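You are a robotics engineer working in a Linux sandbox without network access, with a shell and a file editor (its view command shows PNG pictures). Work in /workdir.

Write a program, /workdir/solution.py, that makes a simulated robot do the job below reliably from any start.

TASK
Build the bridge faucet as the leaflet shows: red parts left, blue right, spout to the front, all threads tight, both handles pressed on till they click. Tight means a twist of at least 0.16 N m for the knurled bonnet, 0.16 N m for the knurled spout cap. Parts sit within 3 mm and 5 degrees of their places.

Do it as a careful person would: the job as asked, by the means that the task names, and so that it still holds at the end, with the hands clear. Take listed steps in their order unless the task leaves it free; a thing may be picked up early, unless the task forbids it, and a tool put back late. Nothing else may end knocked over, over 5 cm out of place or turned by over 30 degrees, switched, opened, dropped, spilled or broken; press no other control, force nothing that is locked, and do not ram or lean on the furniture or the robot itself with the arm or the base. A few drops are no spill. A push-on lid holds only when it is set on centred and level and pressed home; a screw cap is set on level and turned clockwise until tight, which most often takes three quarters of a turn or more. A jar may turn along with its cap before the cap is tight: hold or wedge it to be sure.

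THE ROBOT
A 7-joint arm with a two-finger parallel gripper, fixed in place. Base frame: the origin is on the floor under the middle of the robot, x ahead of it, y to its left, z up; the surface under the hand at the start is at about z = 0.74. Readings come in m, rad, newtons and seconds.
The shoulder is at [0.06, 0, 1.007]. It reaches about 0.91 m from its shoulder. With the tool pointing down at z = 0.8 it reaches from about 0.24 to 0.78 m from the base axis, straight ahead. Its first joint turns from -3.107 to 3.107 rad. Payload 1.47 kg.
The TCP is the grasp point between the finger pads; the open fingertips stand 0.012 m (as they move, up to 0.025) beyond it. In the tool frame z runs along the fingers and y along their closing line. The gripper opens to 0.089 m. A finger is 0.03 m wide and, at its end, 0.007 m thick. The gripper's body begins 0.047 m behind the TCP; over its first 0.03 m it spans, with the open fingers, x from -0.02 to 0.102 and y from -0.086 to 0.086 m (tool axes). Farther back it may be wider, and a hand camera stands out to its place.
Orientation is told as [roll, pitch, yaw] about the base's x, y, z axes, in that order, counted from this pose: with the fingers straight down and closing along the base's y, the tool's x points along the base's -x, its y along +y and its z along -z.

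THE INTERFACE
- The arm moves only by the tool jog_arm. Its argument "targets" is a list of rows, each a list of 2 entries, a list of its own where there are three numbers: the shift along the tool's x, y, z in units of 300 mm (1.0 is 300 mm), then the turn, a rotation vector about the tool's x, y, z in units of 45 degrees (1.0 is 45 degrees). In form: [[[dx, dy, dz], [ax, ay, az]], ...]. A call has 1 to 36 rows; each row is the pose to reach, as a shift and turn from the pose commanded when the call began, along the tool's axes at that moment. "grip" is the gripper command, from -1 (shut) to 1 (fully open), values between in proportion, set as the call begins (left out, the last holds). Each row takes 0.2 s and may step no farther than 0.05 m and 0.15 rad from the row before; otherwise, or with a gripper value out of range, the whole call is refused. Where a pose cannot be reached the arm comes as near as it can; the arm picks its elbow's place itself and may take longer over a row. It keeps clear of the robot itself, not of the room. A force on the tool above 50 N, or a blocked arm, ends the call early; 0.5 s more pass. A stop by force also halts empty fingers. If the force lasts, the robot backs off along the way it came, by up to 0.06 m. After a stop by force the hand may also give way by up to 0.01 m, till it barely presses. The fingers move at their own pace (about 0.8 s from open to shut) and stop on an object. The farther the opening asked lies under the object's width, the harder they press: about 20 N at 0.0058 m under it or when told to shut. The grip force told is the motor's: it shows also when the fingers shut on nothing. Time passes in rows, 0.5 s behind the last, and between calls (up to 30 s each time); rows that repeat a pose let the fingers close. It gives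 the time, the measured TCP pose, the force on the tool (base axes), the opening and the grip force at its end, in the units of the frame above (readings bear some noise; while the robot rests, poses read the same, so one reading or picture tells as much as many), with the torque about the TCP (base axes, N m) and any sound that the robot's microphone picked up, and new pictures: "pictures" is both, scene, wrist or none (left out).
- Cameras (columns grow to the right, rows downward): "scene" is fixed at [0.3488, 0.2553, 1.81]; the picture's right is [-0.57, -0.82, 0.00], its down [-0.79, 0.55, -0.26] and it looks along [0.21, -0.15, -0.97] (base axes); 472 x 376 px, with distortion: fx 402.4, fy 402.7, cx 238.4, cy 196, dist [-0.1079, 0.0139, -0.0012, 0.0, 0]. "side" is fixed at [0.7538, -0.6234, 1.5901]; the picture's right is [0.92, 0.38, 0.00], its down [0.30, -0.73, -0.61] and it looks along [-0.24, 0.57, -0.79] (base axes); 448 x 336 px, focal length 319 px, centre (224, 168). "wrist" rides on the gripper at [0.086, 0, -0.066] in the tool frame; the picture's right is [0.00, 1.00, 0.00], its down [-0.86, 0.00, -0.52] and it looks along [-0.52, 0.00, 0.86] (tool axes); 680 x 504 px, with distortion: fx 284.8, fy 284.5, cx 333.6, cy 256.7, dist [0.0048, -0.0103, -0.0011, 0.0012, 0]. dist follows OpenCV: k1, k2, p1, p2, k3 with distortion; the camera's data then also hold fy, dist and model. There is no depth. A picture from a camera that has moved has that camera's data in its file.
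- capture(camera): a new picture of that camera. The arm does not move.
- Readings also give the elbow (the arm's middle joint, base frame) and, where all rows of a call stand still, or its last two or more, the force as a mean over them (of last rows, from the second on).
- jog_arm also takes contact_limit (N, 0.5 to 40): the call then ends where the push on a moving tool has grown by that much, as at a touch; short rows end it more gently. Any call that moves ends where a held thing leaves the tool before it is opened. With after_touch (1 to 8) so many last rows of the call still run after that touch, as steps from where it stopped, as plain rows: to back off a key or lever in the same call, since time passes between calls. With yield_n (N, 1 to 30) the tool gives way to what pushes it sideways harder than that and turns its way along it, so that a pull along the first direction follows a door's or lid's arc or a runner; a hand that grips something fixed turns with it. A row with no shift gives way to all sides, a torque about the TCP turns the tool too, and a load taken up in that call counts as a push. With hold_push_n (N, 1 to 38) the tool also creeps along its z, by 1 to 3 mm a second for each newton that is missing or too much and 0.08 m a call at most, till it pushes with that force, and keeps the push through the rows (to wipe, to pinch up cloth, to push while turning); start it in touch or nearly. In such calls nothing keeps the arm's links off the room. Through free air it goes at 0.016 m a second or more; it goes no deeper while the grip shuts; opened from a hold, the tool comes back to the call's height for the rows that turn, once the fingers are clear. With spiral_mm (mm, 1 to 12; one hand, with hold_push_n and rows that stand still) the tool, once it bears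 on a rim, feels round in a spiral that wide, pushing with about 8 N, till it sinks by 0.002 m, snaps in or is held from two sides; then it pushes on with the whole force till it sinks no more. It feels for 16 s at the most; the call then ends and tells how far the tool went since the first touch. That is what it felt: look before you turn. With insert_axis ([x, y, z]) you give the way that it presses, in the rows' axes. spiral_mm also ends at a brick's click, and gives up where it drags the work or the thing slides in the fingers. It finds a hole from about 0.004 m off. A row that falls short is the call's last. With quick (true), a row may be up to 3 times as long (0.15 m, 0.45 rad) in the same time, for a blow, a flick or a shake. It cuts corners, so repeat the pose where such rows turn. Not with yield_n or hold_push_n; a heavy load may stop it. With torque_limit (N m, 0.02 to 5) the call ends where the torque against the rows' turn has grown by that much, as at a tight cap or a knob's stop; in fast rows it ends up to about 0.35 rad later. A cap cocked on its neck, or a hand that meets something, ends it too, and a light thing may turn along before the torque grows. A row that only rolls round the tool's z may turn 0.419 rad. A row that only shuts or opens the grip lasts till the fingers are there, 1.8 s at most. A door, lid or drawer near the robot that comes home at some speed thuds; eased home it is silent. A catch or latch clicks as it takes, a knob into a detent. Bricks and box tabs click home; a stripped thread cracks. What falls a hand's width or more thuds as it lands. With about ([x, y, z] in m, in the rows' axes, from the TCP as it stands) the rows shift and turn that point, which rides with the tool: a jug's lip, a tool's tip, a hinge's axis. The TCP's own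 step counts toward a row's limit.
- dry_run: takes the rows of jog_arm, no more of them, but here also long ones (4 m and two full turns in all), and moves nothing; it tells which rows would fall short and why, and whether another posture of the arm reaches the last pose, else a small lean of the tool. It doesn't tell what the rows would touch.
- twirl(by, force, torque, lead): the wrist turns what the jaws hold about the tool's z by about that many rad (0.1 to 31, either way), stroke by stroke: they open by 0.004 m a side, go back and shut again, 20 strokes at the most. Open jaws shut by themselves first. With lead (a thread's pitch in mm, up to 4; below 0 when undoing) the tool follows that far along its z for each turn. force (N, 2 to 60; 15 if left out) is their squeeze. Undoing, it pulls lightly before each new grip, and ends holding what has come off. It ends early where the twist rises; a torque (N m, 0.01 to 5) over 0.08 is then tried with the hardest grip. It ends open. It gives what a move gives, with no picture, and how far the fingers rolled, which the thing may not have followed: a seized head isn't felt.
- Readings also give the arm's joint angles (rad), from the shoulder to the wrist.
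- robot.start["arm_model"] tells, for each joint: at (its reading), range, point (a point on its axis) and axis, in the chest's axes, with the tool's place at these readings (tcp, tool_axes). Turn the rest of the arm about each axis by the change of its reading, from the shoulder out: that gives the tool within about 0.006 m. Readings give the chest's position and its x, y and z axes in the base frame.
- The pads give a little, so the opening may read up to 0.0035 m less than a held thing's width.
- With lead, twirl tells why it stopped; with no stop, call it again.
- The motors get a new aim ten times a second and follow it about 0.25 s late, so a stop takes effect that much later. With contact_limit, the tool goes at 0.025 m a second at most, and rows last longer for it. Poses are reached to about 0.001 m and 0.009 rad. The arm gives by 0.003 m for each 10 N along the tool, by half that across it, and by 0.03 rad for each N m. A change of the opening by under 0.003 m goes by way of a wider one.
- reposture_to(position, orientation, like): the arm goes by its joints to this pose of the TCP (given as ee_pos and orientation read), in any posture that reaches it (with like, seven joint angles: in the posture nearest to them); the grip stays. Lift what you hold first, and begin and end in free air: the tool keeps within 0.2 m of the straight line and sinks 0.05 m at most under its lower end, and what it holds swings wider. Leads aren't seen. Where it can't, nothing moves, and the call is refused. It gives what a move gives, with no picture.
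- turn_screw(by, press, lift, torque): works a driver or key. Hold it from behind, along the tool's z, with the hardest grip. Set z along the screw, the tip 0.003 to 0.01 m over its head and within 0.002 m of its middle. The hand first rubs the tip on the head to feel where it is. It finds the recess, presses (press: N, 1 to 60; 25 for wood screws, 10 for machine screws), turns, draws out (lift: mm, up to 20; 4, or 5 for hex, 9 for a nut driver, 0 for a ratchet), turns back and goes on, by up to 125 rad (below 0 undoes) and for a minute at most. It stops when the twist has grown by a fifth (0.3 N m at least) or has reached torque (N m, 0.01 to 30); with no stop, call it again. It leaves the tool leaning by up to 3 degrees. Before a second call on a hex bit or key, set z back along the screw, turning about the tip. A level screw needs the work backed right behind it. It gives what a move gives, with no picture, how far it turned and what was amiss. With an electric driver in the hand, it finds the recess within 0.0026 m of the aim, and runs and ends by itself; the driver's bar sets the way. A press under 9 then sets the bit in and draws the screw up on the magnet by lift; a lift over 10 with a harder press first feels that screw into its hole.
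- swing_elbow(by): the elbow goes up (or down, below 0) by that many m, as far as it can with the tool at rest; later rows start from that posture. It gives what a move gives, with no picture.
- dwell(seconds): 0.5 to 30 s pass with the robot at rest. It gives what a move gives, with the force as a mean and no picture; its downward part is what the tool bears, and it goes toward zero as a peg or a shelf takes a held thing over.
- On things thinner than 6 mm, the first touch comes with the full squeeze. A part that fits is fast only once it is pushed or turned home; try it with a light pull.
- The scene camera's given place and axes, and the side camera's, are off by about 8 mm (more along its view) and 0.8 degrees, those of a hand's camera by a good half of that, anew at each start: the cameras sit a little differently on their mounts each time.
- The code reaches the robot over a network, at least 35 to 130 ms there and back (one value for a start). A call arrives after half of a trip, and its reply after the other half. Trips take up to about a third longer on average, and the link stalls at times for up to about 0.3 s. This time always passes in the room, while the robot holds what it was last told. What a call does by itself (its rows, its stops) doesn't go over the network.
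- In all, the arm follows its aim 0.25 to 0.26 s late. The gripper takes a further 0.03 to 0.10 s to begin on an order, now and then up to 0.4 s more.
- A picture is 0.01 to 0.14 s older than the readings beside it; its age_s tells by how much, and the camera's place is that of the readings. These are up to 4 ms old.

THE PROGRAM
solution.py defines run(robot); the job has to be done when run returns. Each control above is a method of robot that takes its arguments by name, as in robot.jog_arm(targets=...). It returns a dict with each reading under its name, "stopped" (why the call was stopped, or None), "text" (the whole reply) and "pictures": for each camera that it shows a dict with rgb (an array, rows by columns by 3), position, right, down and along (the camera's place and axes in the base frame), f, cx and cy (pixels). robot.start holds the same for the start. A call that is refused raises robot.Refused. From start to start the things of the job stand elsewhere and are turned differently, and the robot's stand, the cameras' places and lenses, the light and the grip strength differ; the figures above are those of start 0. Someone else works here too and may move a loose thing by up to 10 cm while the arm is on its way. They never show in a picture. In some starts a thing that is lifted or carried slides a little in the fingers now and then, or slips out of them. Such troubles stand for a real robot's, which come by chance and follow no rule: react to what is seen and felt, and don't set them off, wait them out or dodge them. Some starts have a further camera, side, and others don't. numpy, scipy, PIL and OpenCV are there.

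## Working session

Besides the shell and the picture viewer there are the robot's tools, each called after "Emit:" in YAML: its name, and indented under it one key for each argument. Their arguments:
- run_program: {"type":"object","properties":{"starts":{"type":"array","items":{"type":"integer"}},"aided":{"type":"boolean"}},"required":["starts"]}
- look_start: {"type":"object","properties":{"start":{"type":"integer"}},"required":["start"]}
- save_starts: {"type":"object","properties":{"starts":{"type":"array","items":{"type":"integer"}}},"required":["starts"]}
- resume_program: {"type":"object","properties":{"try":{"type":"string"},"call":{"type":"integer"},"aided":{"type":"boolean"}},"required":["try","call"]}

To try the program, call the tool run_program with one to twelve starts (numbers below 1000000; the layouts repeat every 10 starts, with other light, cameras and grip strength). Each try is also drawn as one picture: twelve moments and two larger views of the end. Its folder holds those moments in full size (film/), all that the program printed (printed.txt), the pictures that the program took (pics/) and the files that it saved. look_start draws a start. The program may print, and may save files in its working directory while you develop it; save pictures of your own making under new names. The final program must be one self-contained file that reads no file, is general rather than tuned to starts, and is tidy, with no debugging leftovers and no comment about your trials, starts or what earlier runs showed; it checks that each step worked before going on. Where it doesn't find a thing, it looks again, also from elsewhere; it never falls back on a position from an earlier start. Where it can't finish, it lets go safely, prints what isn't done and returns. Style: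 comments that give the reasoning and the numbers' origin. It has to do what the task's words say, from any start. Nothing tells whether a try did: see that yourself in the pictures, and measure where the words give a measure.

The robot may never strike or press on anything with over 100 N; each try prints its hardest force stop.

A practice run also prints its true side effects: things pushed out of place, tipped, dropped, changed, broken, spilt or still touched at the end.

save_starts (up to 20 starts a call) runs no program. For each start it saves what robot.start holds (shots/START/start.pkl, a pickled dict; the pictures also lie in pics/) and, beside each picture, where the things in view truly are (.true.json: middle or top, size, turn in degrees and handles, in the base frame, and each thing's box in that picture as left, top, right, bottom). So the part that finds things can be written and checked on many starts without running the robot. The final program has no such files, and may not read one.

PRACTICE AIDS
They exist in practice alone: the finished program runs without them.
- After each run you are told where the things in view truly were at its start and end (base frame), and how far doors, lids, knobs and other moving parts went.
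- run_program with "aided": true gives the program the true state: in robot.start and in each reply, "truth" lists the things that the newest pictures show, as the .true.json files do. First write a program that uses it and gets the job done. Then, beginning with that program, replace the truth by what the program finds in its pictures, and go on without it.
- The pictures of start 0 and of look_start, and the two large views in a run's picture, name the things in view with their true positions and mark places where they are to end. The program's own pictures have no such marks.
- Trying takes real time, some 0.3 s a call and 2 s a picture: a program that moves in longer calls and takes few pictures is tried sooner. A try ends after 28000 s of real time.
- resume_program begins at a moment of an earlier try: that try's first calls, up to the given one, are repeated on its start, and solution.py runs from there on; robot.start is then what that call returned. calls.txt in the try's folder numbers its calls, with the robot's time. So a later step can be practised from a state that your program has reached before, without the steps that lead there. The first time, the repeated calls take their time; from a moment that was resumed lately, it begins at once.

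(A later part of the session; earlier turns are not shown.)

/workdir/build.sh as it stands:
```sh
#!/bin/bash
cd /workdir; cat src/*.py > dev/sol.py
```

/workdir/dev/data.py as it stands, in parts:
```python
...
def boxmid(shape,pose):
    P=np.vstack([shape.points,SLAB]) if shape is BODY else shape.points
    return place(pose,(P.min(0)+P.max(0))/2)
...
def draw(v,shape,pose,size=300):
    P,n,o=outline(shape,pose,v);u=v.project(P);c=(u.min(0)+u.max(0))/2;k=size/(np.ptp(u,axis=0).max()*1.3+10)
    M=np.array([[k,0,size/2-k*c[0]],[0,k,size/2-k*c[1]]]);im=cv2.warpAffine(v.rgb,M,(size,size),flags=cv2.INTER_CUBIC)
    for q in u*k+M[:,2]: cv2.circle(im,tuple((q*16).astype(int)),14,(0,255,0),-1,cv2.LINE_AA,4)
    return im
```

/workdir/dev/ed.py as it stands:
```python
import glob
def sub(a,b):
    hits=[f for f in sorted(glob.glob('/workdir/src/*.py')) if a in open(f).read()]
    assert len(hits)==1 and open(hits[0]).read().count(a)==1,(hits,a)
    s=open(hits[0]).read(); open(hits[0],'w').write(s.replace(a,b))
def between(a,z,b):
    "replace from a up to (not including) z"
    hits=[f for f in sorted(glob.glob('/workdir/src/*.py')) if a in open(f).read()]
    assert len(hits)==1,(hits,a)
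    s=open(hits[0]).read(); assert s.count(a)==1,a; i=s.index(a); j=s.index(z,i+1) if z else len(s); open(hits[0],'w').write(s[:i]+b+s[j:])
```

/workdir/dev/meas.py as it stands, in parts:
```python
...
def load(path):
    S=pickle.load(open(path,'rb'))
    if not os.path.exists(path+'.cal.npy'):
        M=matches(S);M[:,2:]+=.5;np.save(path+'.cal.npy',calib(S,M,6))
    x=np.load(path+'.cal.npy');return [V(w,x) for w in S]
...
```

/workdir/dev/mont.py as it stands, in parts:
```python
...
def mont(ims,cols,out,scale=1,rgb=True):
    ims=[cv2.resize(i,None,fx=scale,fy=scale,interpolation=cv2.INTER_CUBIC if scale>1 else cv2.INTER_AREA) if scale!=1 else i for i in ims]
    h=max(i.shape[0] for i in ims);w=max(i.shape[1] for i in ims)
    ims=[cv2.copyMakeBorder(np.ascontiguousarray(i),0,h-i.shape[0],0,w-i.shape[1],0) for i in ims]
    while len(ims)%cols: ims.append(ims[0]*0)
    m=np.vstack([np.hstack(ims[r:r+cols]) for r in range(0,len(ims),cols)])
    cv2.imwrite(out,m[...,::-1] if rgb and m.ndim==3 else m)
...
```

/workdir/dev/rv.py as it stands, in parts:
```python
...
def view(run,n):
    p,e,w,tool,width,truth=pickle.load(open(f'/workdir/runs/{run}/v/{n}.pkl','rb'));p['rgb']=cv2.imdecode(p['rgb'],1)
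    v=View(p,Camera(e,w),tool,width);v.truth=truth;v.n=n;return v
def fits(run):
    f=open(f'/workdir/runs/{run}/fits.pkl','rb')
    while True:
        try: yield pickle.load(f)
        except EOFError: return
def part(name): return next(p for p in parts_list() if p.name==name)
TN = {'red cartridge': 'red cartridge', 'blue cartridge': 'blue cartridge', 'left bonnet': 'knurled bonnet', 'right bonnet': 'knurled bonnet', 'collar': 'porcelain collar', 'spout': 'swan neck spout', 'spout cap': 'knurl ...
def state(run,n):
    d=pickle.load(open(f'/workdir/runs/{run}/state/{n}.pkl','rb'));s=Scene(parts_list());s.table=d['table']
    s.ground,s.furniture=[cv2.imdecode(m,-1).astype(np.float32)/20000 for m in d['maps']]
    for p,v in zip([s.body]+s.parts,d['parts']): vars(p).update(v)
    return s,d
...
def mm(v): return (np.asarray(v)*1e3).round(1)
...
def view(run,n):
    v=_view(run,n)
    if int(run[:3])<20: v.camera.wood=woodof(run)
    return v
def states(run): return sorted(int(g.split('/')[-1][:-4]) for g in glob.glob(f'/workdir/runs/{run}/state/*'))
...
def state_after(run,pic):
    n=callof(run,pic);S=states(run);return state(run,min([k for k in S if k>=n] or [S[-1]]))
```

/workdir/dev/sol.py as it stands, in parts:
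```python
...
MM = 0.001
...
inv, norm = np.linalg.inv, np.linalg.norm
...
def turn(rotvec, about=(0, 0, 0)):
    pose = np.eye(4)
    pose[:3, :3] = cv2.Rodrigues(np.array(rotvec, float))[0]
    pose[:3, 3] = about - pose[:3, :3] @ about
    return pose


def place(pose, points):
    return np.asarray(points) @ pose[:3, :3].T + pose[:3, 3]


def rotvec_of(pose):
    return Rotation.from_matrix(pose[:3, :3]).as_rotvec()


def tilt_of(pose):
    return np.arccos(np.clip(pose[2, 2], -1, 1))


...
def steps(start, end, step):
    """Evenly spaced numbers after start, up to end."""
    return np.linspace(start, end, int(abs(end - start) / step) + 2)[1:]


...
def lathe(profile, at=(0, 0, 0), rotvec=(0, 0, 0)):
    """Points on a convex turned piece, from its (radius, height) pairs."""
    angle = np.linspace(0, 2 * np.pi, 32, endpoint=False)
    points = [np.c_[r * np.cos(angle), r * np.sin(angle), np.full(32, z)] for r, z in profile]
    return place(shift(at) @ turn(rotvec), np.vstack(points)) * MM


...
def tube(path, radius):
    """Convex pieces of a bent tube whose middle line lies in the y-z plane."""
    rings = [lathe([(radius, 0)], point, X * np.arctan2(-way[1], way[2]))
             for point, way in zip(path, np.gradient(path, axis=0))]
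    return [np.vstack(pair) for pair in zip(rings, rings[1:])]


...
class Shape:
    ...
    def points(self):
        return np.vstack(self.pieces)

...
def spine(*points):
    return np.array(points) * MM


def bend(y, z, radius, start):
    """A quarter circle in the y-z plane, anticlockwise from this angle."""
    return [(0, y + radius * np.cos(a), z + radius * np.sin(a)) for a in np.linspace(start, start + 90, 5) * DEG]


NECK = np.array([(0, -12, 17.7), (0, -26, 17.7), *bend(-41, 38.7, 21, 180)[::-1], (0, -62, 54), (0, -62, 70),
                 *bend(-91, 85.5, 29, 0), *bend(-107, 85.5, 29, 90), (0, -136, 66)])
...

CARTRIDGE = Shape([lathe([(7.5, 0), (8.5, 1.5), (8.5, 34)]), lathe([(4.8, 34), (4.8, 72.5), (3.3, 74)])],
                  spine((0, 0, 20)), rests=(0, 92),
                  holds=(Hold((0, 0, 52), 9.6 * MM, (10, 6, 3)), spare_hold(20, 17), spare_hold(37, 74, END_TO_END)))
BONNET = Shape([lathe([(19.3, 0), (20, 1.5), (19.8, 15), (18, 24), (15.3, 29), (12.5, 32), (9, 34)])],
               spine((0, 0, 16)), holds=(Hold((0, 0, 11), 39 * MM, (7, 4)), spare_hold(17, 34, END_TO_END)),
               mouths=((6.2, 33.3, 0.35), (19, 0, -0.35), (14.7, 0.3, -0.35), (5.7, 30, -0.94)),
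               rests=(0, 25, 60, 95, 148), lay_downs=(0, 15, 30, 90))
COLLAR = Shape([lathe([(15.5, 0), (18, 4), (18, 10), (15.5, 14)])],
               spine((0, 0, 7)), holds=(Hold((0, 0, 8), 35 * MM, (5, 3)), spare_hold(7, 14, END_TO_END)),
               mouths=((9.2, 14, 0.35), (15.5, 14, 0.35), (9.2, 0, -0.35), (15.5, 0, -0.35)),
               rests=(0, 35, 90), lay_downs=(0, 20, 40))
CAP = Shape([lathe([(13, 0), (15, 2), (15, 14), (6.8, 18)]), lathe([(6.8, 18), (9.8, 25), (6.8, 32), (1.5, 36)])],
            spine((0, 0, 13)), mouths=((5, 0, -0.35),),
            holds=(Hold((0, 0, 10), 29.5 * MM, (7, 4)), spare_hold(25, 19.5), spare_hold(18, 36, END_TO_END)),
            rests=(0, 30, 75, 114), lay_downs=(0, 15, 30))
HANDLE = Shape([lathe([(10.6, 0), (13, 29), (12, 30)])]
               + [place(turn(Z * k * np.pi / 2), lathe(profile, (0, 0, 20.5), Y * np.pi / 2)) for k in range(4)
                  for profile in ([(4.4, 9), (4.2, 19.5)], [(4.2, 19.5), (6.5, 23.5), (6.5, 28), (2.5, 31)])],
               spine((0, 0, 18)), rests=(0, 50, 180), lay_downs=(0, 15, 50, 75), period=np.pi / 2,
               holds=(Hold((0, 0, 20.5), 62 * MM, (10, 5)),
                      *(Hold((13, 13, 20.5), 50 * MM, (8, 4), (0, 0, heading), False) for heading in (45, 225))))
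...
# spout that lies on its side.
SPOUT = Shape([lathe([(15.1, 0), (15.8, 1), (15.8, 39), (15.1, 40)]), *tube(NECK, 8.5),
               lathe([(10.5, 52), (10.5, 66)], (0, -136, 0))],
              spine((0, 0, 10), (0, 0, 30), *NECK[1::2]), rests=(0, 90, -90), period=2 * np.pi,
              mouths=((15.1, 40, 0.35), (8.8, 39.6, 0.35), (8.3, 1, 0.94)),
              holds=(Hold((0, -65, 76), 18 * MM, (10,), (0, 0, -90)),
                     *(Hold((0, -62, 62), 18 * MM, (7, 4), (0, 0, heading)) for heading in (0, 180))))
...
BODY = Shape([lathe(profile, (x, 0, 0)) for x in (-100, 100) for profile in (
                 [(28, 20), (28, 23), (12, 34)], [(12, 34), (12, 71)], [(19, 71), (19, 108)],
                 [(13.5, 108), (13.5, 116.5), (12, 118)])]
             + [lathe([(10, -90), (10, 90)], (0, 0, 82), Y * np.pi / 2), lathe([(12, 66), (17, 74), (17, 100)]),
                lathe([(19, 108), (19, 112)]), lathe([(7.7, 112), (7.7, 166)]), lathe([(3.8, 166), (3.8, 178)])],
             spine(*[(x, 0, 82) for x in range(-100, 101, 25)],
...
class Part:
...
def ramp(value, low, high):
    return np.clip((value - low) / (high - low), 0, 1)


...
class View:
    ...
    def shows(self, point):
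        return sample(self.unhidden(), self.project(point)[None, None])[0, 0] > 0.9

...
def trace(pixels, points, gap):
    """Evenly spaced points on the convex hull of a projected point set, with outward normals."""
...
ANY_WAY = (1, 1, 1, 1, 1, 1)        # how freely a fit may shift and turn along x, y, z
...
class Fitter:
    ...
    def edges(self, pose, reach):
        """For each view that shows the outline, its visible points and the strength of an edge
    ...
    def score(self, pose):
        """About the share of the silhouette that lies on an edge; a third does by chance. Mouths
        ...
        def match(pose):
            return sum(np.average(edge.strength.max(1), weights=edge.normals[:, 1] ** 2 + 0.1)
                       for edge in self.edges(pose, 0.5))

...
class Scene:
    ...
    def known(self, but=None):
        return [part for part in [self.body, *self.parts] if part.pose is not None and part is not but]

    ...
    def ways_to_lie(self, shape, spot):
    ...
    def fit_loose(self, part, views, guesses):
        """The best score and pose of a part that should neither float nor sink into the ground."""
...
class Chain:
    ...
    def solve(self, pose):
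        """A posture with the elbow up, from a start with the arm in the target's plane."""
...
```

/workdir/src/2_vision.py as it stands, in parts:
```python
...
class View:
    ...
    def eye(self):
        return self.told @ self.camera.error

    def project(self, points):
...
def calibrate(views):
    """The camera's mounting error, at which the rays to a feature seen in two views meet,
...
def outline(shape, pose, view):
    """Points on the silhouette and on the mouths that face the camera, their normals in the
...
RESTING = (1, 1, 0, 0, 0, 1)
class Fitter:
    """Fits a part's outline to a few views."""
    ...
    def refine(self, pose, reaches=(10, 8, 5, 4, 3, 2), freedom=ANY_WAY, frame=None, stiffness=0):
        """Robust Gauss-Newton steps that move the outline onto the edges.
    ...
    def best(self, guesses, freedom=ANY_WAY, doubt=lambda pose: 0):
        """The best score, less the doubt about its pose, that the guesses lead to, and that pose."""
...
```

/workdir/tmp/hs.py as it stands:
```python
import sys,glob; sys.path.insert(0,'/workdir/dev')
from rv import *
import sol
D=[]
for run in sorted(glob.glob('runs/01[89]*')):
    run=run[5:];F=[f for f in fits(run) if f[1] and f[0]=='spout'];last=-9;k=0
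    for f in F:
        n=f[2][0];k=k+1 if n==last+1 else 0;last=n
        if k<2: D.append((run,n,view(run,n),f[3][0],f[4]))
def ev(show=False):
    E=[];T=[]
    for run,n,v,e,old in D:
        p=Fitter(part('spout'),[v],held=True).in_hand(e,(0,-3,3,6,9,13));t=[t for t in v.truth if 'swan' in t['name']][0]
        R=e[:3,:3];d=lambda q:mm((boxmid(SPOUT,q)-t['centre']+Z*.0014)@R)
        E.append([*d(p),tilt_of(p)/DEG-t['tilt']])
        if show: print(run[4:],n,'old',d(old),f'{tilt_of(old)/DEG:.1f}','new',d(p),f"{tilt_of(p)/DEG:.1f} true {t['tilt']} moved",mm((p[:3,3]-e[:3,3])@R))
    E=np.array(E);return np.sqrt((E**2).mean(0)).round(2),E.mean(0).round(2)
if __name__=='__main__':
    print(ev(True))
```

```bash
cd /workdir; cat > tmp/a.py <<'E'
import sys,glob,re; sys.path.insert(0,'/workdir/dev')
from rv import *
for run in ('019_start24','019_start25','019_start31','019_start27'):
    S=[view(run,n) for n in range(1,7)];sets=[f[2] for f in fits(run) if f[0]=='faucet body' and f[2][0]>6][:3];B=[[view(run,n) for n in s] for s in sets]
    print(run,sets)
    for name,V in (('S',S),('S+0',S+B[0]),('S+1',S+B[1]),('S+2',S+B[2]),('all',S+B[0]+B[1]+B[2])):
        e,P=calibrate(V);h=P[:,2];print('  ',name,mm(e[:3,3]),mm(rotvec_of(e)),len(P),mm(np.median(h[abs(h-.74)<.008])-.74))
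    for b in B[:3:2]: print('   eyes',[tuple(mm(v.eye[:3,3]-[0,0,.74]).astype(int).tolist()) for v in b])
E
python3 tmp/a.py; ls runs/019_start24/ov | grep fixed | tr '\n' ' '
```

```text
019_start24 [[7, 8, 9, 10], [38, 39, 40, 41], [54, 55, 56, 57]]
   S [2.3 8.8 4.3] [ 3.4 -2.7  3.3] 1396 -6.6
   S+0 [ 2.2  3.  -7. ] [-0.4 -2.8  3.2] 3700 -0.1
   S+1 [ 2.4  3.6 -7.3] [ 0.5 -3.2  3.1] 4515 0.2
   S+2 [ 2.4  3.5 -7.2] [ 0.7 -3.1  3.2] 4156 0.1
   all [ 2.3  3.6 -7.2] [ 1.1 -3.   3.2] 16291 -0.1
   eyes [(566, -32, 317), (759, -195, 337), (739, -235, 338), (509, -232, 317)]
   eyes [(516, -16, 289), (755, -107, 346), (767, -196, 347), (459, -218, 289)]
019_start25 [[7, 8, 9, 10], [43, 44, 45, 46], [59, 60, 61, 62]]
   S [-2.3 -1.5  7. ] [-1.1 -9.7 -0.6] 1765 2.0
   S+0 [-3.3  0.1 10.6] [-0.2 -9.2 -1.7] 4761 -0.4
   S+1 [-3.2  0.4 10.5] [ 0.1 -9.8 -2. ] 4812 -0.2
   S+2 [-3.3  0.4 10. ] [-0.3 -9.6 -1.9] 4874 0.3
   all [-3.2  0.2 10.4] [-0.3 -9.7 -1.9] 17019 -0.1
   eyes [(553, 14, 329), (756, -133, 348), (738, -176, 348), (509, -189, 327)]
   eyes [(454, 8, 271), (705, -10, 345), (755, -131, 346), (548, -207, 336)]
019_start31 [[7, 8, 9, 10], [38, 39, 40, 41], [54, 55, 56, 57]]
   S [-1.4 -5.   2.3] [ 2.4 -2.7  4.2] 1404 -2.2
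   S+0 [-1.6 -5.6 -0.4] [ 2.3 -2.6  3.8] 3767 -0.1
   S+1 [-1.9 -5.5 -0.4] [ 2.1 -2.3  3.5] 3256 -0.1
   S+2 [-1.5 -5.7 -0.1] [ 2.  -2.8  3.9] 3557 -0.5
   all [-1.7 -5.4 -0.5] [ 2.3 -2.7  3.5] 13567 0.0
   eyes [(385, 63, 323), (651, 6, 307), (597, -69, 343), (357, -141, 322)]
   eyes [(325, 72, 290), (578, 50, 335), (598, -68, 347), (357, -141, 326)]
019_start27 [[7, 8, 9, 10], [40, 41, 42, 43], [56, 57, 58, 59]]
   S [-5.4 -0.7 -3.5] [-7.4  0.9  8.9] 1062 0.6
   S+0 [-6.5 -1.1 -2.9] [-8.3  1.1  7.4] 3291 -0.0
   S+1 [-6.5 -1.  -2.9] [-8.4  1.   7.2] 3291 0.0
   S+2 [-6.6 -0.8 -3.2] [-7.8  1.2  7.3] 3215 0.4
   all [-6.5 -1.  -3.1] [-8.3  1.1  7.2] 13714 0.2
   eyes [(484, 102, 325), (718, -8, 346), (737, -8, 392), (482, -112, 325)]
   eyes [(426, 103, 288), (718, -6, 345), (642, -116, 346), (391, -84, 270)]
006_fixed.jpg 010_fixed.jpg 019_fixed.jpg 028_fixed.jpg 037_fixed.jpg 041_fixed.jpg 044_fixed.jpg 053_fixed.jpg 057_fixed.jpg 060_fixed.jpg 071_fixed.jpg 125_fixed.jpg 172_fixed.jpg 181_fixed.jpg 238_fixed.jpg 286_fixed.jpg 
```

```bash
cd /workdir; cat > tmp/a.py <<'E'
import sys,glob,re; sys.path.insert(0,'/workdir/dev')
from rv import *
T=[]
for run in ('019_start24','019_start25','019_start31','019_start23'):
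    S=[view(run,n) for n in range(1,7)];Fs=[f for f in fits(run) if f[0]=='faucet body' and f[2][0]>6][:3];B=[[view(run,n) for n in f[2]] for f in Fs]
    e,P=calibrate(S+B[0]+B[1]+B[2]);print(run)
    for k,(f,V) in enumerate(zip(Fs,B)):
        t=[t for t in V[-1].truth if t['name']==TN[f[0]]][0];s,_=state_after(run,f[2][-1]);R=f[4][:3,:3]
        for v in V: v.camera.error=e
        O=s.known(s.body) if k else ();F=Fitter(s.body,V,O);sc,p=F.best([f[4]],RESTING);d=lambda p:mm((boxmid(BODY,p)-t['centre'])@R)[:2]
        print('  ',d(f[4]),d(p),f'{sc:.2f}','single',*[d(Fitter(s.body,[v],O).refine(p,(3,2,2,2),RESTING)) for v in V],t['centre'])
        if run[-2:]=='24' and k!=1: T+=[draw(v,BODY,p,380) for v in V]
mont(T,4,'tmp/m.png')
E
python3 tmp/a.py
```

```text
019_start24
   [0.7 0.5] [0.7 0.5] 0.77 single [1.8 1.5] [0.6 0.2] [0.6 0.1] [0.3 1.8] [0.632, -0.165, 0.829]
   [0.4 1.5] [0.4 1.5] 0.77 single [1.3 1.5] [ 0.6 -0.3] [0.1 0.6] [0.9 2.6] [0.632, -0.165, 0.829]
   [0.9 1.8] [1.  1.9] 0.67 single [1.3 1.8] [ 0.8 -0.4] [ 1.2 -0.2] [0.9 2.5] [0.632, -0.165, 0.829]
019_start25
   [-0.7  0.3] [-0.6  0.2] 0.85 single [-0.5  1.5] [-0.2  0. ] [-0.3 -0.1] [-1.5 -0.5] [0.64, -0.085, 0.829]
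   [-0.8  1.3] [-0.7  1.3] 0.86 single [-0.9  2. ] [-0.2  1.6] [-0.   0.6] [-1.5  0.1] [0.64, -0.084, 0.829]
   [-0.9  0.8] [-0.7  0.8] 0.77 single [-2.  2.] [-0.4  1.3] [ 0.6 -0.2] [-1.1 -0.6] [0.64, -0.085, 0.829]
019_start31
   [ 1.5 -1.3] [ 1.5 -1.3] 0.77 single [ 2.  -2.6] [ 0.4 -2. ] [ 1.2 -0.5] [ 2.3 -0.2] [0.483, -0.075, 0.829]
   [ 0.9 -0.6] [ 0.6 -0.9] 0.79 single [ 1.4 -2. ] [-0.3  0.5] [-0.1  0.3] [ 2.4 -0.8] [0.483, -0.075, 0.829]
   [ 1.4 -1.3] [ 1.4 -1.5] 0.78 single [ 2.4 -2.3] [ 1.2 -1.7] [ 0.8 -0.8] [ 1.8 -1.2] [0.483, -0.075, 0.829]
019_start23
   [ 0.6 -1.1] [ 0.6 -1. ] 0.90 single [ 0.6 -1.1] [ 0.5 -1.2] [ 0.9 -1.3] [ 0.6 -0.6] [0.613, 0.001, 0.829]
   [ 0.6 -0.8] [ 0.6 -0.7] 0.84 single [ 0.7 -0.2] [ 0.7 -1.1] [ 0.7 -1.3] [0.4 0.4] [0.613, 0.001, 0.829]
   [ 0.8 -0.1] [ 0.8 -0. ] 0.84 single [0.9 0.1] [ 0.9 -0.3] [ 0.7 -0.7] [0.3 0.8] [0.612, 0.001, 0.829]
```

View /workdir/tmp/m.png

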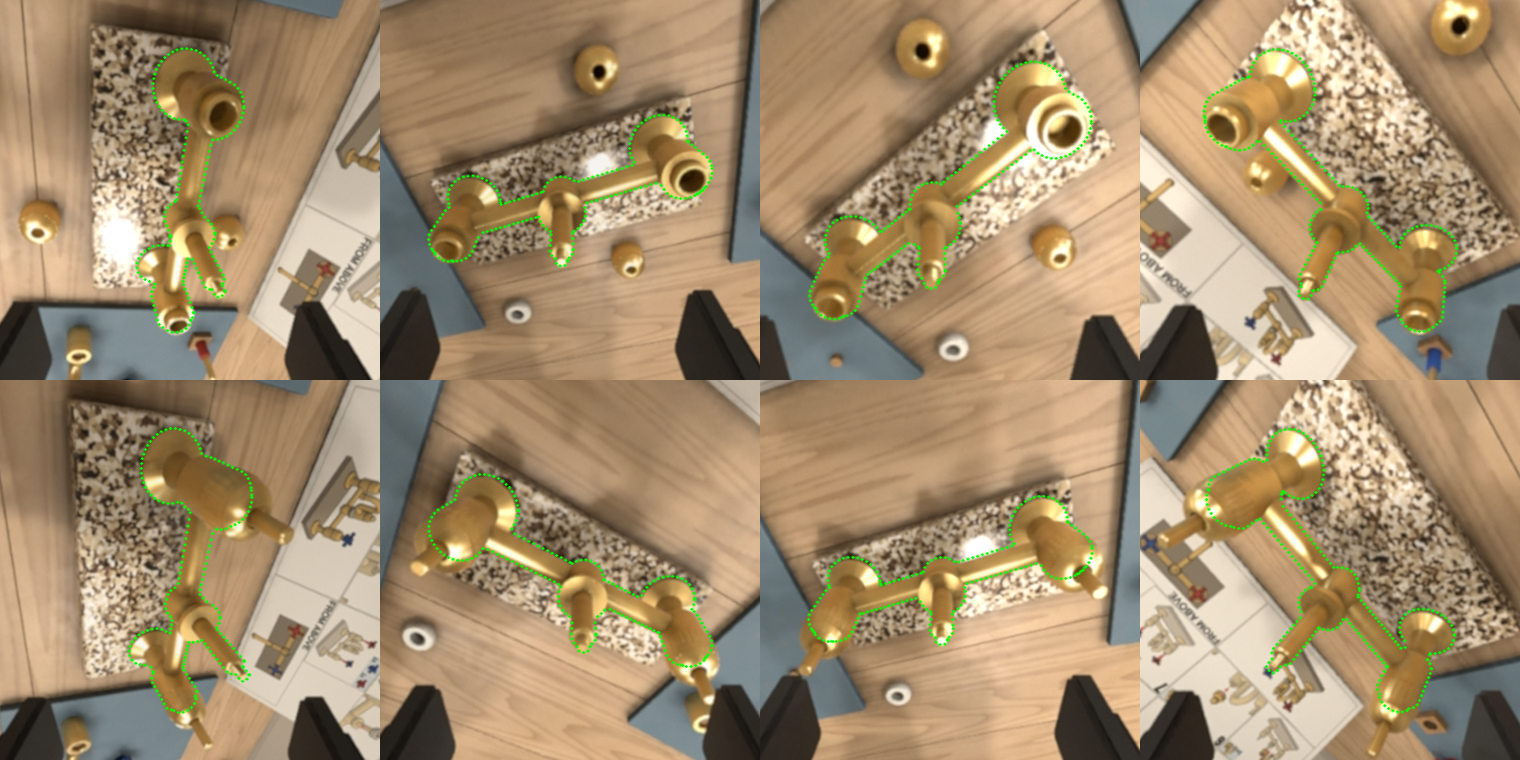

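```bash
cd /workdir; cat > tmp/a.py <<'E'
import sys,glob,re; sys.path.insert(0,'/workdir/dev')
from rv import *
# most level close views of the bare body
C=[]
for run in sorted(glob.glob('runs/01[89]*')):
    run=run[5:];F=[f for f in fits(run)];body=[f for f in F if f[0]=='faucet body' and f[2][0]==7][0][4]
    for f in F:
        if not f[1] and 6<f[2][0]<30:
            for n in f[2]:
                v=view(run,n);e=place(inv(body),v.eye[:3,3]);C.append((np.arctan2(e[2]-.08,abs(e[1]))+norm(e)*1,run,n,body))
C.sort(key=lambda c:c[0]);T=[];seen=set()
for _,run,n,body in C:
    if run in seen: continue
    seen.add(run);v=view(run,n)
    if n<11: v.camera.error=state(run,states(run)[0])[1]['cam'][0]
    P,nn,o=outline(BODY,body,v);u=v.project(P);c=(u.min(0)+u.max(0))/2;size=760;k=size/(np.ptp(u,axis=0).max()*1.02+10)
    M=np.array([[k,0,size/2-k*c[0]],[0,k,size/2-k*c[1]]]);im=cv2.warpAffine(v.rgb,M,(size,size),flags=cv2.INTER_CUBIC)
    for q in u*k+M[:,2]: cv2.circle(im,tuple((q*16).astype(int)),18,(0,255,0),-1,cv2.LINE_AA,4)
    T.append(im)
    if len(T)==2: break
mont(T,2,'tmp/m.png')
E
python3 tmp/a.py
```

```text
(no output)
```

View /workdir/tmp/m.png

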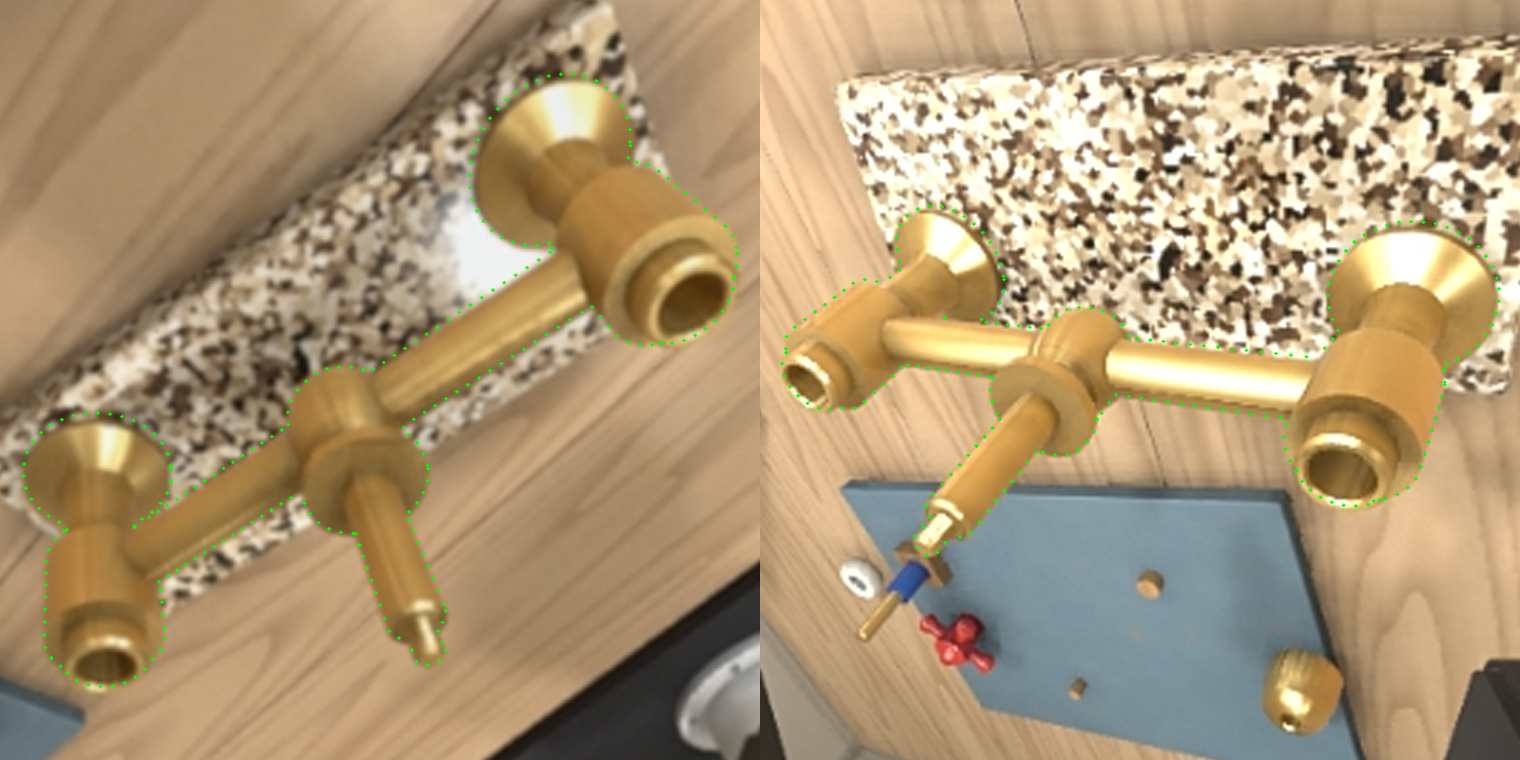

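```bash
cd /workdir; cat > tmp/bm.py <<'E'
import sys,glob,re; sys.path.insert(0,'/workdir/dev')
from rv import *
import sol
D=[]
for run in sorted(glob.glob('runs/01[789]*')):
    run=run[5:];F=[f for f in fits(run)];body=[f for f in F if f[0]=='faucet body' and f[2][0]==7][0];e=state(run,states(run)[0])[1]['cam'][0]
    V=[view(run,n) for n in range(7,14)]
    for v in V: v.camera.error=e
    V=[v for v in V if v.n in body[2] or (v.shows(place(body[4],Z*.1)) and norm(v.eye[:3,3]-body[4][:3,3])<.4)]
    pose=body[4].copy();pose[2,3]=state(run,states(run)[0])[0].table;D.append([run,V,pose])
P0=dict(cr=28,cz0=20,cz1=23,cz2=34,col=12,pr=19,pz0=71,pz1=108,tr=13.5,tz=116.5,br=10,bz=82,h0=12,hz0=66,hr=17,hz1=74,hz2=100,fr=19,fz0=108,fz1=112,rr=7.7,rz=166,sr=3.8,sz=178,x=100)
def mk(p):
    p=SimpleNamespace(**p)
    return ([lathe(pr,(x,0,0)) for x in (-p.x,p.x) for pr in ([(p.cr,p.cz0),(p.cr,p.cz1),(p.col,p.cz2)],[(p.col,p.cz2),(p.col,p.pz0)],[(p.pr,p.pz0),(p.pr,p.pz1)],[(p.tr,p.pz1),(p.tr,p.tz),(p.tr-1.5,p.tz+1.5)])]
      +[lathe([(p.br,-90),(p.br,90)],(0,0,p.bz),Y*np.pi/2),lathe([(p.h0,p.hz0),(p.hr,p.hz1),(p.hr,p.hz2)]),lathe([(p.fr,p.fz0),(p.fr,p.fz1)]),lathe([(p.rr,p.fz1),(p.rr,p.rz)]),lathe([(p.sr,p.rz),(p.sr,p.sz)])])
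K=list(P0);p=dict(P0);old=sol.trace
for it in range(6):
    BODY.pieces=mk(p);BODY.__dict__['points']=np.vstack(BODY.pieces)
    dP=np.stack([np.vstack(mk({**p,k:p[k]+1}))-BODY.points for k in K],1)   # n,K,3
    cuts=np.cumsum([len(q) for q in BODY.pieces])[:-1];J=[];r=[];w=[];S=[]
    for d in D:
        F=Fitter(Part('b',BODY,'brass'),d[1]);d[2]=pose=F.refine(d[2],(4,3,3),RESTING);S.append(F.score(pose))
        for e in F.edges(pose,2.5):
            v=e.view;pts=place(pose,BODY.points);px=v.project(pts).clip(-50,v.size+50);gap=max(1.5,(np.ptp(px,axis=0)+7).max()/60)
            A=np.vstack([old(a,b,gap)[0] for a,b in zip(np.split(px,cuts),np.split(np.c_[pts,dP.reshape(len(pts),-1)],cuts))])
            i=norm(e.points[:,None]-A[None,:,:3],axis=2).argmin(1);m=A[i,3:].reshape(len(i),-1,3)@pose[:3,:3].T
            J.append(((v.project(e.points[:,None]+m)-v.project(e.points)[:,None])*e.normals[:,None]).sum(2));r.append(e.steps[e.strength.argmax(1)]);w.append(ramp(e.strength.max(1),.08,.4))
    J,r,w=np.vstack(J),np.concatenate(r),np.concatenate(w);s=np.zeros(len(K))
    for _ in range(8):
        W=J.T*w/(1+((r-J@s)/.7)**2);s=np.linalg.solve(W@J+3*np.eye(len(K)),W@r)
    p={k:p[k]+x for k,x in zip(K,s)};print(f'{np.mean(S):.3f} {np.median(abs(r))}',' '.join(f'{k}={v:.1f}' for k,v in p.items()),flush=True)
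E
python3 tmp/bm.py
```

```text
0.872 1.0 cr=27.5 cz0=24.0 cz1=24.7 cz2=34.0 col=11.2 pr=18.3 pz0=72.5 pz1=107.6 tr=12.3 tz=115.0 br=9.0 bz=81.9 h0=12.3 hz0=65.8 hr=16.1 hz1=73.1 hz2=100.0 fr=18.6 fz0=109.7 fz1=112.0 rr=6.8 rz=166.3 sr=3.1 sz=177.2 x=100.1
0.946 0.5 cr=27.5 cz0=24.3 cz1=24.6 cz2=34.0 col=11.1 pr=18.3 pz0=72.9 pz1=107.5 tr=11.9 tz=115.3 br=9.0 bz=81.9 h0=12.6 hz0=65.7 hr=16.1 hz1=73.4 hz2=100.0 fr=18.7 fz0=110.8 fz1=111.9 rr=6.8 rz=166.5 sr=3.2 sz=177.0 x=100.0
0.946 0.5 cr=27.6 cz0=24.4 cz1=24.6 cz2=34.0 col=11.1 pr=18.3 pz0=73.1 pz1=107.5 tr=11.5 tz=115.7 br=9.0 bz=81.9 h0=12.6 hz0=65.7 hr=16.1 hz1=73.8 hz2=100.0 fr=18.8 fz0=111.3 fz1=111.7 rr=6.8 rz=166.5 sr=3.2 sz=177.0 x=100.0
0.947 0.5 cr=27.6 cz0=24.4 cz1=24.6 cz2=34.0 col=11.1 pr=18.2 pz0=73.1 pz1=107.5 tr=11.1 tz=116.1 br=9.0 bz=81.9 h0=12.7 hz0=65.8 hr=16.2 hz1=74.0 hz2=100.0 fr=18.8 fz0=111.5 fz1=111.7 rr=6.8 rz=166.5 sr=3.2 sz=177.0 x=100.0
0.946 0.5 cr=27.6 cz0=24.4 cz1=24.6 cz2=34.0 col=11.1 pr=18.3 pz0=73.2 pz1=107.5 tr=10.7 tz=116.4 br=9.0 bz=81.9 h0=12.7 hz0=65.8 hr=16.2 hz1=74.1 hz2=100.0 fr=18.8 fz0=111.6 fz1=111.6 rr=6.8 rz=166.5 sr=3.2 sz=177.1 x=100.0
0.947 0.5 cr=27.6 cz0=24.4 cz1=24.6 cz2=34.0 col=11.1 pr=18.2 pz0=73.1 pz1=107.5 tr=10.5 tz=116.6 br=9.0 bz=81.9 h0=12.7 hz0=65.8 hr=16.2 hz1=74.0 hz2=100.1 fr=18.8 fz0=111.6 fz1=111.6 rr=6.8 rz=166.5 sr=3.2 sz=177.1 x=100.0
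```

```bash
cd /workdir; cat > tmp/e.py <<'E'
import sys; sys.path.insert(0,'/workdir/dev')
from ed import *
between('''                 [(28, 20), (28, 23), (12, 34)]''','''             spine(*[(x, 0, 82)''','''                 [(27.5, 24), (27.5, 24.6), (11, 34)], [(11, 34), (11, 73)], [(18.3, 73), (18.3, 107.5)],
                 [(12.3, 107.5), (12.3, 115), (11, 117)])]
             + [lathe([(9, -90), (9, 90)], (0, 0, 82), Y * np.pi / 2), lathe([(12.6, 66), (16.2, 74), (16.2, 100)]),
                lathe([(18.7, 110.5), (18.7, 112)]), lathe([(6.8, 112), (6.8, 166)]), lathe([(3.2, 166), (3.2, 177)])],
''')
E
python3 tmp/e.py; ./build.sh
cat > tmp/collect.py <<'E'
import sys,glob,re; sys.path.insert(0,'/workdir/dev')
from rv import *
cv2.setNumThreads(1)
for run in sys.argv[1:]:
    run=run[5:];D=[];cur=None
    for l in open(f'runs/{run}/log.txt'):
        if m:=re.match(r'INSTALL #(\d+)',l): cur=int(m[1])
        if (m:=re.match(r'  loose (.*) v(\[.*?\]) ([\d.]+) at \[(.*?)\] tilt ([\d.]+)',l)) and cur and float(m[3])>.6 and len(eval(m[2]))<=3:
            s,_=state(run,cur);p=next(p for p in s.parts if p.name==m[1]);ns=eval(m[2]);at=np.array(m[4].split(),float)*MM+[0,0,.74]
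            if ns!=list(range(ns[0],ns[0]+len(ns))) or p.pose is None or norm(p.pose[:3,3]-at)>.02: continue
            V=[view(run,n) for n in ns];sc,pose=s.fit_loose(p,V,[p.pose,*([] if p.shape is SPOUT else s.ways_to_lie(p.shape,p.middle))])
            D.append((run,cur,p.name,ns,pose,sc))
    pickle.dump(D,open(f'tmp/loose_{run}.pkl','wb'))
E
(python3 tmp/collect.py runs/019_start2[0-6] > tmp/o1 2>&1 & python3 tmp/collect.py runs/019_start2[79] runs/019_start3* runs/018* > tmp/o2 2>&1; wait); cat tmp/o1 tmp/o2
cat > tmp/sm.py <<'E'
import sys,glob,re; sys.path.insert(0,'/workdir/dev')
from rv import *
import sol
cv2.setNumThreads(1)
ALL=sum((pickle.load(open(f,'rb')) for f in glob.glob('tmp/loose_*.pkl')),[])
def neck(p): return np.array([(0,-12,p.z0),(0,-26,p.z0),*bend(p.y1+p.r1,p.z0+p.r1,p.r1,180)[::-1],(0,p.y1,54),(0,p.y1,70),*bend(p.y1-p.r2,p.z2-p.r2,p.r2,0),*bend(p.y3+p.r3,p.z2-p.r3,p.r3,90),(0,p.y3,p.oz1)])
M={'cartridge':(CARTRIDGE,dict(r=8.5,z=34,sr=4.8,sz=72.5),lambda p:([lathe([(p.r-1,0),(p.r,1.5),(p.r,p.z)]),lathe([(p.sr,p.z),(p.sr,p.sz),(p.sr-1.5,p.sz+1.5)])],())),
'bonnet':(BONNET,dict(r0=19.3,r1=20,r2=19.8,r3=18,r4=15.3,r5=12.5,r6=9,m=6.2,mz=33.3),lambda p:([lathe([(p.r0,0),(p.r1,1.5),(p.r2,15),(p.r3,24),(p.r4,29),(p.r5,32),(p.r6,34)])],((p.m,p.mz,.35),))),
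'collar':(COLLAR,dict(r0=15.5,r1=18,r2=18,r3=15.5,m=9.2,mz=14,n=15.5,nz=14),lambda p:([lathe([(p.r0,0),(p.r1,4),(p.r2,10),(p.r3,14)])],((p.m,p.mz,.35),(p.n,p.nz,.35)))),
'cap':(CAP,dict(r0=13,r1=15,r2=15,z2=14,r3=6.8,r4=9.8,z4=25,r5=6.8,z5=32,z6=36),lambda p:([lathe([(p.r0,0),(p.r1,2),(p.r2,p.z2),(p.r3,18)]),lathe([(p.r3,18),(p.r4,p.z4),(p.r5,p.z5),(1.5,p.z6)])],())),
'handle':(HANDLE,dict(r0=10.6,r1=13,z1=29,az=20.5,a0=4.4,a1=4.2,l1=19.5,b=6.5,l2=23.5,l3=28,e=2.5,l4=31),lambda p:([lathe([(p.r0,0),(p.r1,p.z1),(p.r1-1,p.z1+1)])]+[place(turn(Z*k*np.pi/2),lathe(q,(0,0,p.az),Y*np.pi/2)) for k in range(4) for q in ([(p.a0,9),(p.a1,p.l1)],[(p.a1,p.l1),(p.b,p.l2),(p.b,p.l3),(p.e,p.l4)])],())),
'spout':(SPOUT,dict(r=15.8,sz0=1,sz1=39,t=8.5,z0=17.7,y1=-62,r1=21,r2=29,z2=114.5,r3=29,y3=-136,o=10.5,oz0=52,oz1=66,m=15.1,mz=40,n=8.8,nz=39.6),lambda p:([lathe([(p.r-.7,p.sz0-1),(p.r,p.sz0),(p.r,p.sz1),(p.r-.7,p.sz1+1)]),*tube(neck(p),p.t),lathe([(p.o,p.oz0),(p.o,p.oz1)],(0,p.y3,0))],((p.m,p.mz,.35),(p.n,p.nz,.35))))}
for name in sys.argv[1:]:
    sh,p,mk=M[name];K=list(p);D=[]
    for run,cur,nm,ns,pose,sc in ALL:
        if nm.endswith(name) and (tilt_of(pose)<.001 or name=='spout' or name=='cap' and tilt_of(pose)>1.8):
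            s,_=state(run,cur);q=next(q for q in s.parts if q.name==nm);D.append([Fitter(q,[view(run,n) for n in ns],s.known(q)),pose])
    def allp(p):
        a,m=mk(SimpleNamespace(**p));return a+[lathe([x[:2]]) for x in m]
    print(name,len(D),'      ',' '.join(f'{k}={v:.1f}' for k,v in p.items()))
    for it in range(5):
        sh.pieces,sh.mouths=mk(SimpleNamespace(**p));sh.__dict__['points']=np.vstack(sh.pieces);Q=allp(p);PP=np.vstack(Q)
        dP=np.stack([(np.vstack(allp({**p,k:p[k]+.1}))-PP)*10 for k in K],1);cuts=np.cumsum([len(q) for q in Q])[:-1];H=0;S=[];B=[]
        for d in D:
            F=d[0];fr=RESTING if tilt_of(d[1])<.001 else ANY_WAY;d[1]=pose=F.refine(d[1],(4,3,3),fr);S.append(F.score(pose))
            for e in F.edges(pose,2.5):
                v=e.view;pts=place(pose,PP);px=v.project(pts).clip(-50,v.size+50)
                A=np.vstack([trace(a,b,.7)[0] for a,b in zip(np.split(px,cuts),np.split(np.c_[pts,dP.reshape(len(pts),-1)],cuts))])
                i=norm(e.points[:,None]-A[None,:,:3],axis=2).argmin(1);m=A[i,3:].reshape(len(i),-1,3)@pose[:3,:3].T
                B.append(np.c_[((v.project(e.points[:,None]+m)-v.project(e.points)[:,None])*e.normals[:,None]).sum(2),e.steps[e.strength.argmax(1)],ramp(e.strength.max(1),.08,.4)])
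        B=np.vstack(B);J,r,w=B[:,:-2],B[:,-2],B[:,-1];s=np.zeros(len(K))
        for _ in range(8):
            W=J.T*w/(1+((r-J@s)/.7)**2);s=np.linalg.solve(W@J+10*np.eye(len(K)),W@r)
        p={k:p[k]+x for k,x in zip(K,s)}
        if it in(0,4): print(f'   {np.mean(S):.3f} {np.mean(abs(r)):.2f}',' '.join(f'{k}={v:.1f}' for k,v in p.items()),flush=True)
E
(python3 tmp/sm.py cartridge bonnet collar cap > tmp/o1 2>&1 & python3 tmp/sm.py handle spout > tmp/o2 2>&1; wait); cat tmp/o1 tmp/o2
```

```text
cartridge 30        r=8.5 z=34.0 sr=4.8 sz=72.5
   0.925 0.80 r=8.4 z=35.9 sr=4.4 sz=72.6
   0.966 0.53 r=8.4 z=36.4 sr=4.4 sz=72.7
bonnet 25        r0=19.3 r1=20.0 r2=19.8 r3=18.0 r4=15.3 r5=12.5 r6=9.0 m=6.2 mz=33.3
   1.115 0.70 r0=18.9 r1=19.5 r2=19.7 r3=18.0 r4=15.5 r5=12.6 r6=9.0 m=6.2 mz=33.6
   1.113 0.58 r0=18.9 r1=19.4 r2=19.7 r3=17.8 r4=15.6 r5=12.7 r6=9.0 m=6.2 mz=33.7
collar 15        r0=15.5 r1=18.0 r2=18.0 r3=15.5 m=9.2 mz=14.0 n=15.5 nz=14.0
   1.104 0.92 r0=15.5 r1=16.9 r2=17.9 r3=15.8 m=8.6 mz=13.2 n=15.8 nz=14.2
   1.277 0.76 r0=13.7 r1=15.7 r2=17.6 r3=15.9 m=8.7 mz=13.3 n=16.0 nz=14.1
cap 13        r0=13.0 r1=15.0 r2=15.0 z2=14.0 r3=6.8 r4=9.8 z4=25.0 r5=6.8 z5=32.0 z6=36.0
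   0.895 1.00 r0=12.0 r1=14.1 r2=14.8 z2=13.5 r3=6.6 r4=9.2 z4=25.0 r5=6.3 z5=31.3 z6=35.6
   0.949 0.61 r0=11.9 r1=14.0 r2=14.8 z2=13.4 r3=6.5 r4=9.2 z4=25.0 r5=6.4 z5=31.1 z6=35.4
handle 27        r0=10.6 r1=13.0 z1=29.0 az=20.5 a0=4.4 a1=4.2 l1=19.5 b=6.5 l2=23.5 l3=28.0 e=2.5 l4=31.0
   0.964 0.58 r0=10.6 r1=13.1 z1=28.9 az=20.3 a0=4.8 a1=4.6 l1=19.1 b=6.7 l2=23.3 l3=27.9 e=2.7 l4=30.5
   0.972 0.46 r0=10.6 r1=13.1 z1=28.9 az=20.3 a0=5.0 a1=4.5 l1=18.8 b=6.7 l2=23.3 l3=27.9 e=2.8 l4=30.5
spout 18        r=15.8 sz0=1.0 sz1=39.0 t=8.5 z0=17.7 y1=-62.0 r1=21.0 r2=29.0 z2=114.5 r3=29.0 y3=-136.0 o=10.5 oz0=52.0 oz1=66.0 m=15.1 mz=40.0 n=8.8 nz=39.6
   1.070 0.71 r=14.9 sz0=1.6 sz1=39.8 t=8.2 z0=17.7 y1=-61.9 r1=21.0 r2=29.6 z2=114.5 r3=27.0 y3=-135.8 o=10.3 oz0=52.3 oz1=66.0 m=15.2 mz=39.9 n=9.2 nz=39.4
   1.095 0.54 r=14.9 sz0=1.8 sz1=39.6 t=8.2 z0=17.8 y1=-61.9 r1=21.0 r2=29.7 z2=114.4 r3=25.5 y3=-135.5 o=10.5 oz0=52.8 oz1=66.2 m=15.2 mz=39.8 n=9.2 nz=39.3
```

```bash
cd /workdir; cat > tmp/e.py <<'E'
import sys; sys.path.insert(0,'/workdir/dev')
from ed import *
sub('lathe([(7.5, 0), (8.5, 1.5), (8.5, 34)]), lathe([(4.8, 34), (4.8, 72.5), (3.3, 74)])','lathe([(7.4, 0), (8.4, 1.5), (8.4, 36.3)]), lathe([(4.4, 36.3), (4.4, 72.5), (3, 74)])')
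sub('[(19.3, 0), (20, 1.5), (19.8, 15), (18, 24), (15.3, 29), (12.5, 32), (9, 34)]','[(18.9, 0), (19.4, 1.5), (19.7, 15), (17.9, 24), (15.5, 29), (12.6, 32), (9, 34)]')
sub('(6.2, 33.3, 0.35)','(6.2, 33.6, 0.35)')
sub('[(15.5, 0), (18, 4), (18, 10), (15.5, 14)]','[(15.6, 0), (17.4, 4), (17.4, 10), (15.6, 14)]')
sub('((9.2, 14, 0.35), (15.5, 14, 0.35), (9.2, 0, -0.35), (15.5, 0, -0.35))','((8.7, 13.3, 0.35), (15.6, 14, 0.35), (8.7, 0.7, -0.35), (15.6, 0, -0.35))')
sub('''CAP = Shape([lathe([(13, 0), (15, 2), (15, 14), (6.8, 18)]), lathe([(6.8, 18), (9.8, 25), (6.8, 32), (1.5, 36)])],''','''CAP = Shape([lathe([(12, 0), (14.1, 2), (14.8, 13.5), (6.5, 18)]),
             lathe([(6.5, 18), (9.2, 25), (6.4, 31.2), (1.5, 35.5)])],''')
sub('''lathe(profile, (0, 0, 20.5), Y''','''lathe(profile, (0, 0, 20.3), Y''')
sub('([(4.4, 9), (4.2, 19.5)], [(4.2, 19.5), (6.5, 23.5), (6.5, 28), (2.5, 31)])','([(5, 9), (4.5, 19)], [(4.5, 19), (6.7, 23.3), (6.7, 28), (2.8, 30.5)])')
sub('lathe([(15.1, 0), (15.8, 1), (15.8, 39), (15.1, 40)]), *tube(NECK, 8.5)','lathe([(14, 0), (15, 1.5), (15, 39.8)]), *tube(NECK, 8.2)')
sub('lathe([(10.5, 52), (10.5, 66)], (0, -136, 0))','lathe([(10.4, 52.5), (10.4, 66)], (0, -136, 0))')
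E
python3 tmp/e.py; ./build.sh; cat > tmp/a.py <<'E'
import sys; sys.path.insert(0,'/workdir/tmp')
from hs import *
import hs
hs.D[:]=[d for d in hs.D if d[1]<100]
for m in (((15,39.8,.35),(8.8,39.6,.35),(8.3,1,.94)),((15,39.8,.35),(9.2,39.5,.35),(8.3,1,.94)),((15,39.8,.35),(8.2,38.8,.35),(8.2,1,.94)),((15,39.8,.35),(8.8,39.6,.35),(7.9,1,.94)),((8.5,39.3,.35),(8,1,.94))):
    SPOUT.mouths=m;print(m,*ev())
E
python3 tmp/a.py
```

```text
((15, 39.8, 0.35), (8.8, 39.6, 0.35), (8.3, 1, 0.94)) [0.88 0.88 1.09 0.85] [ 0.26  0.27 -0.24  0.06]
((15, 39.8, 0.35), (9.2, 39.5, 0.35), (8.3, 1, 0.94)) [0.87 0.9  1.41 0.87] [0.26 0.28 0.14 0.07]
((15, 39.8, 0.35), (8.2, 38.8, 0.35), (8.2, 1, 0.94)) [0.87 0.87 1.67 0.81] [0.26 0.36 0.45 0.18]
((15, 39.8, 0.35), (8.8, 39.6, 0.35), (7.9, 1, 0.94)) [0.87 0.94 0.85 0.95] [ 0.27  0.3  -0.15  0.12]
((8.5, 39.3, 0.35), (8, 1, 0.94)) [0.88 0.86 1.27 0.81] [ 0.26  0.23 -0.48 -0.06]
```

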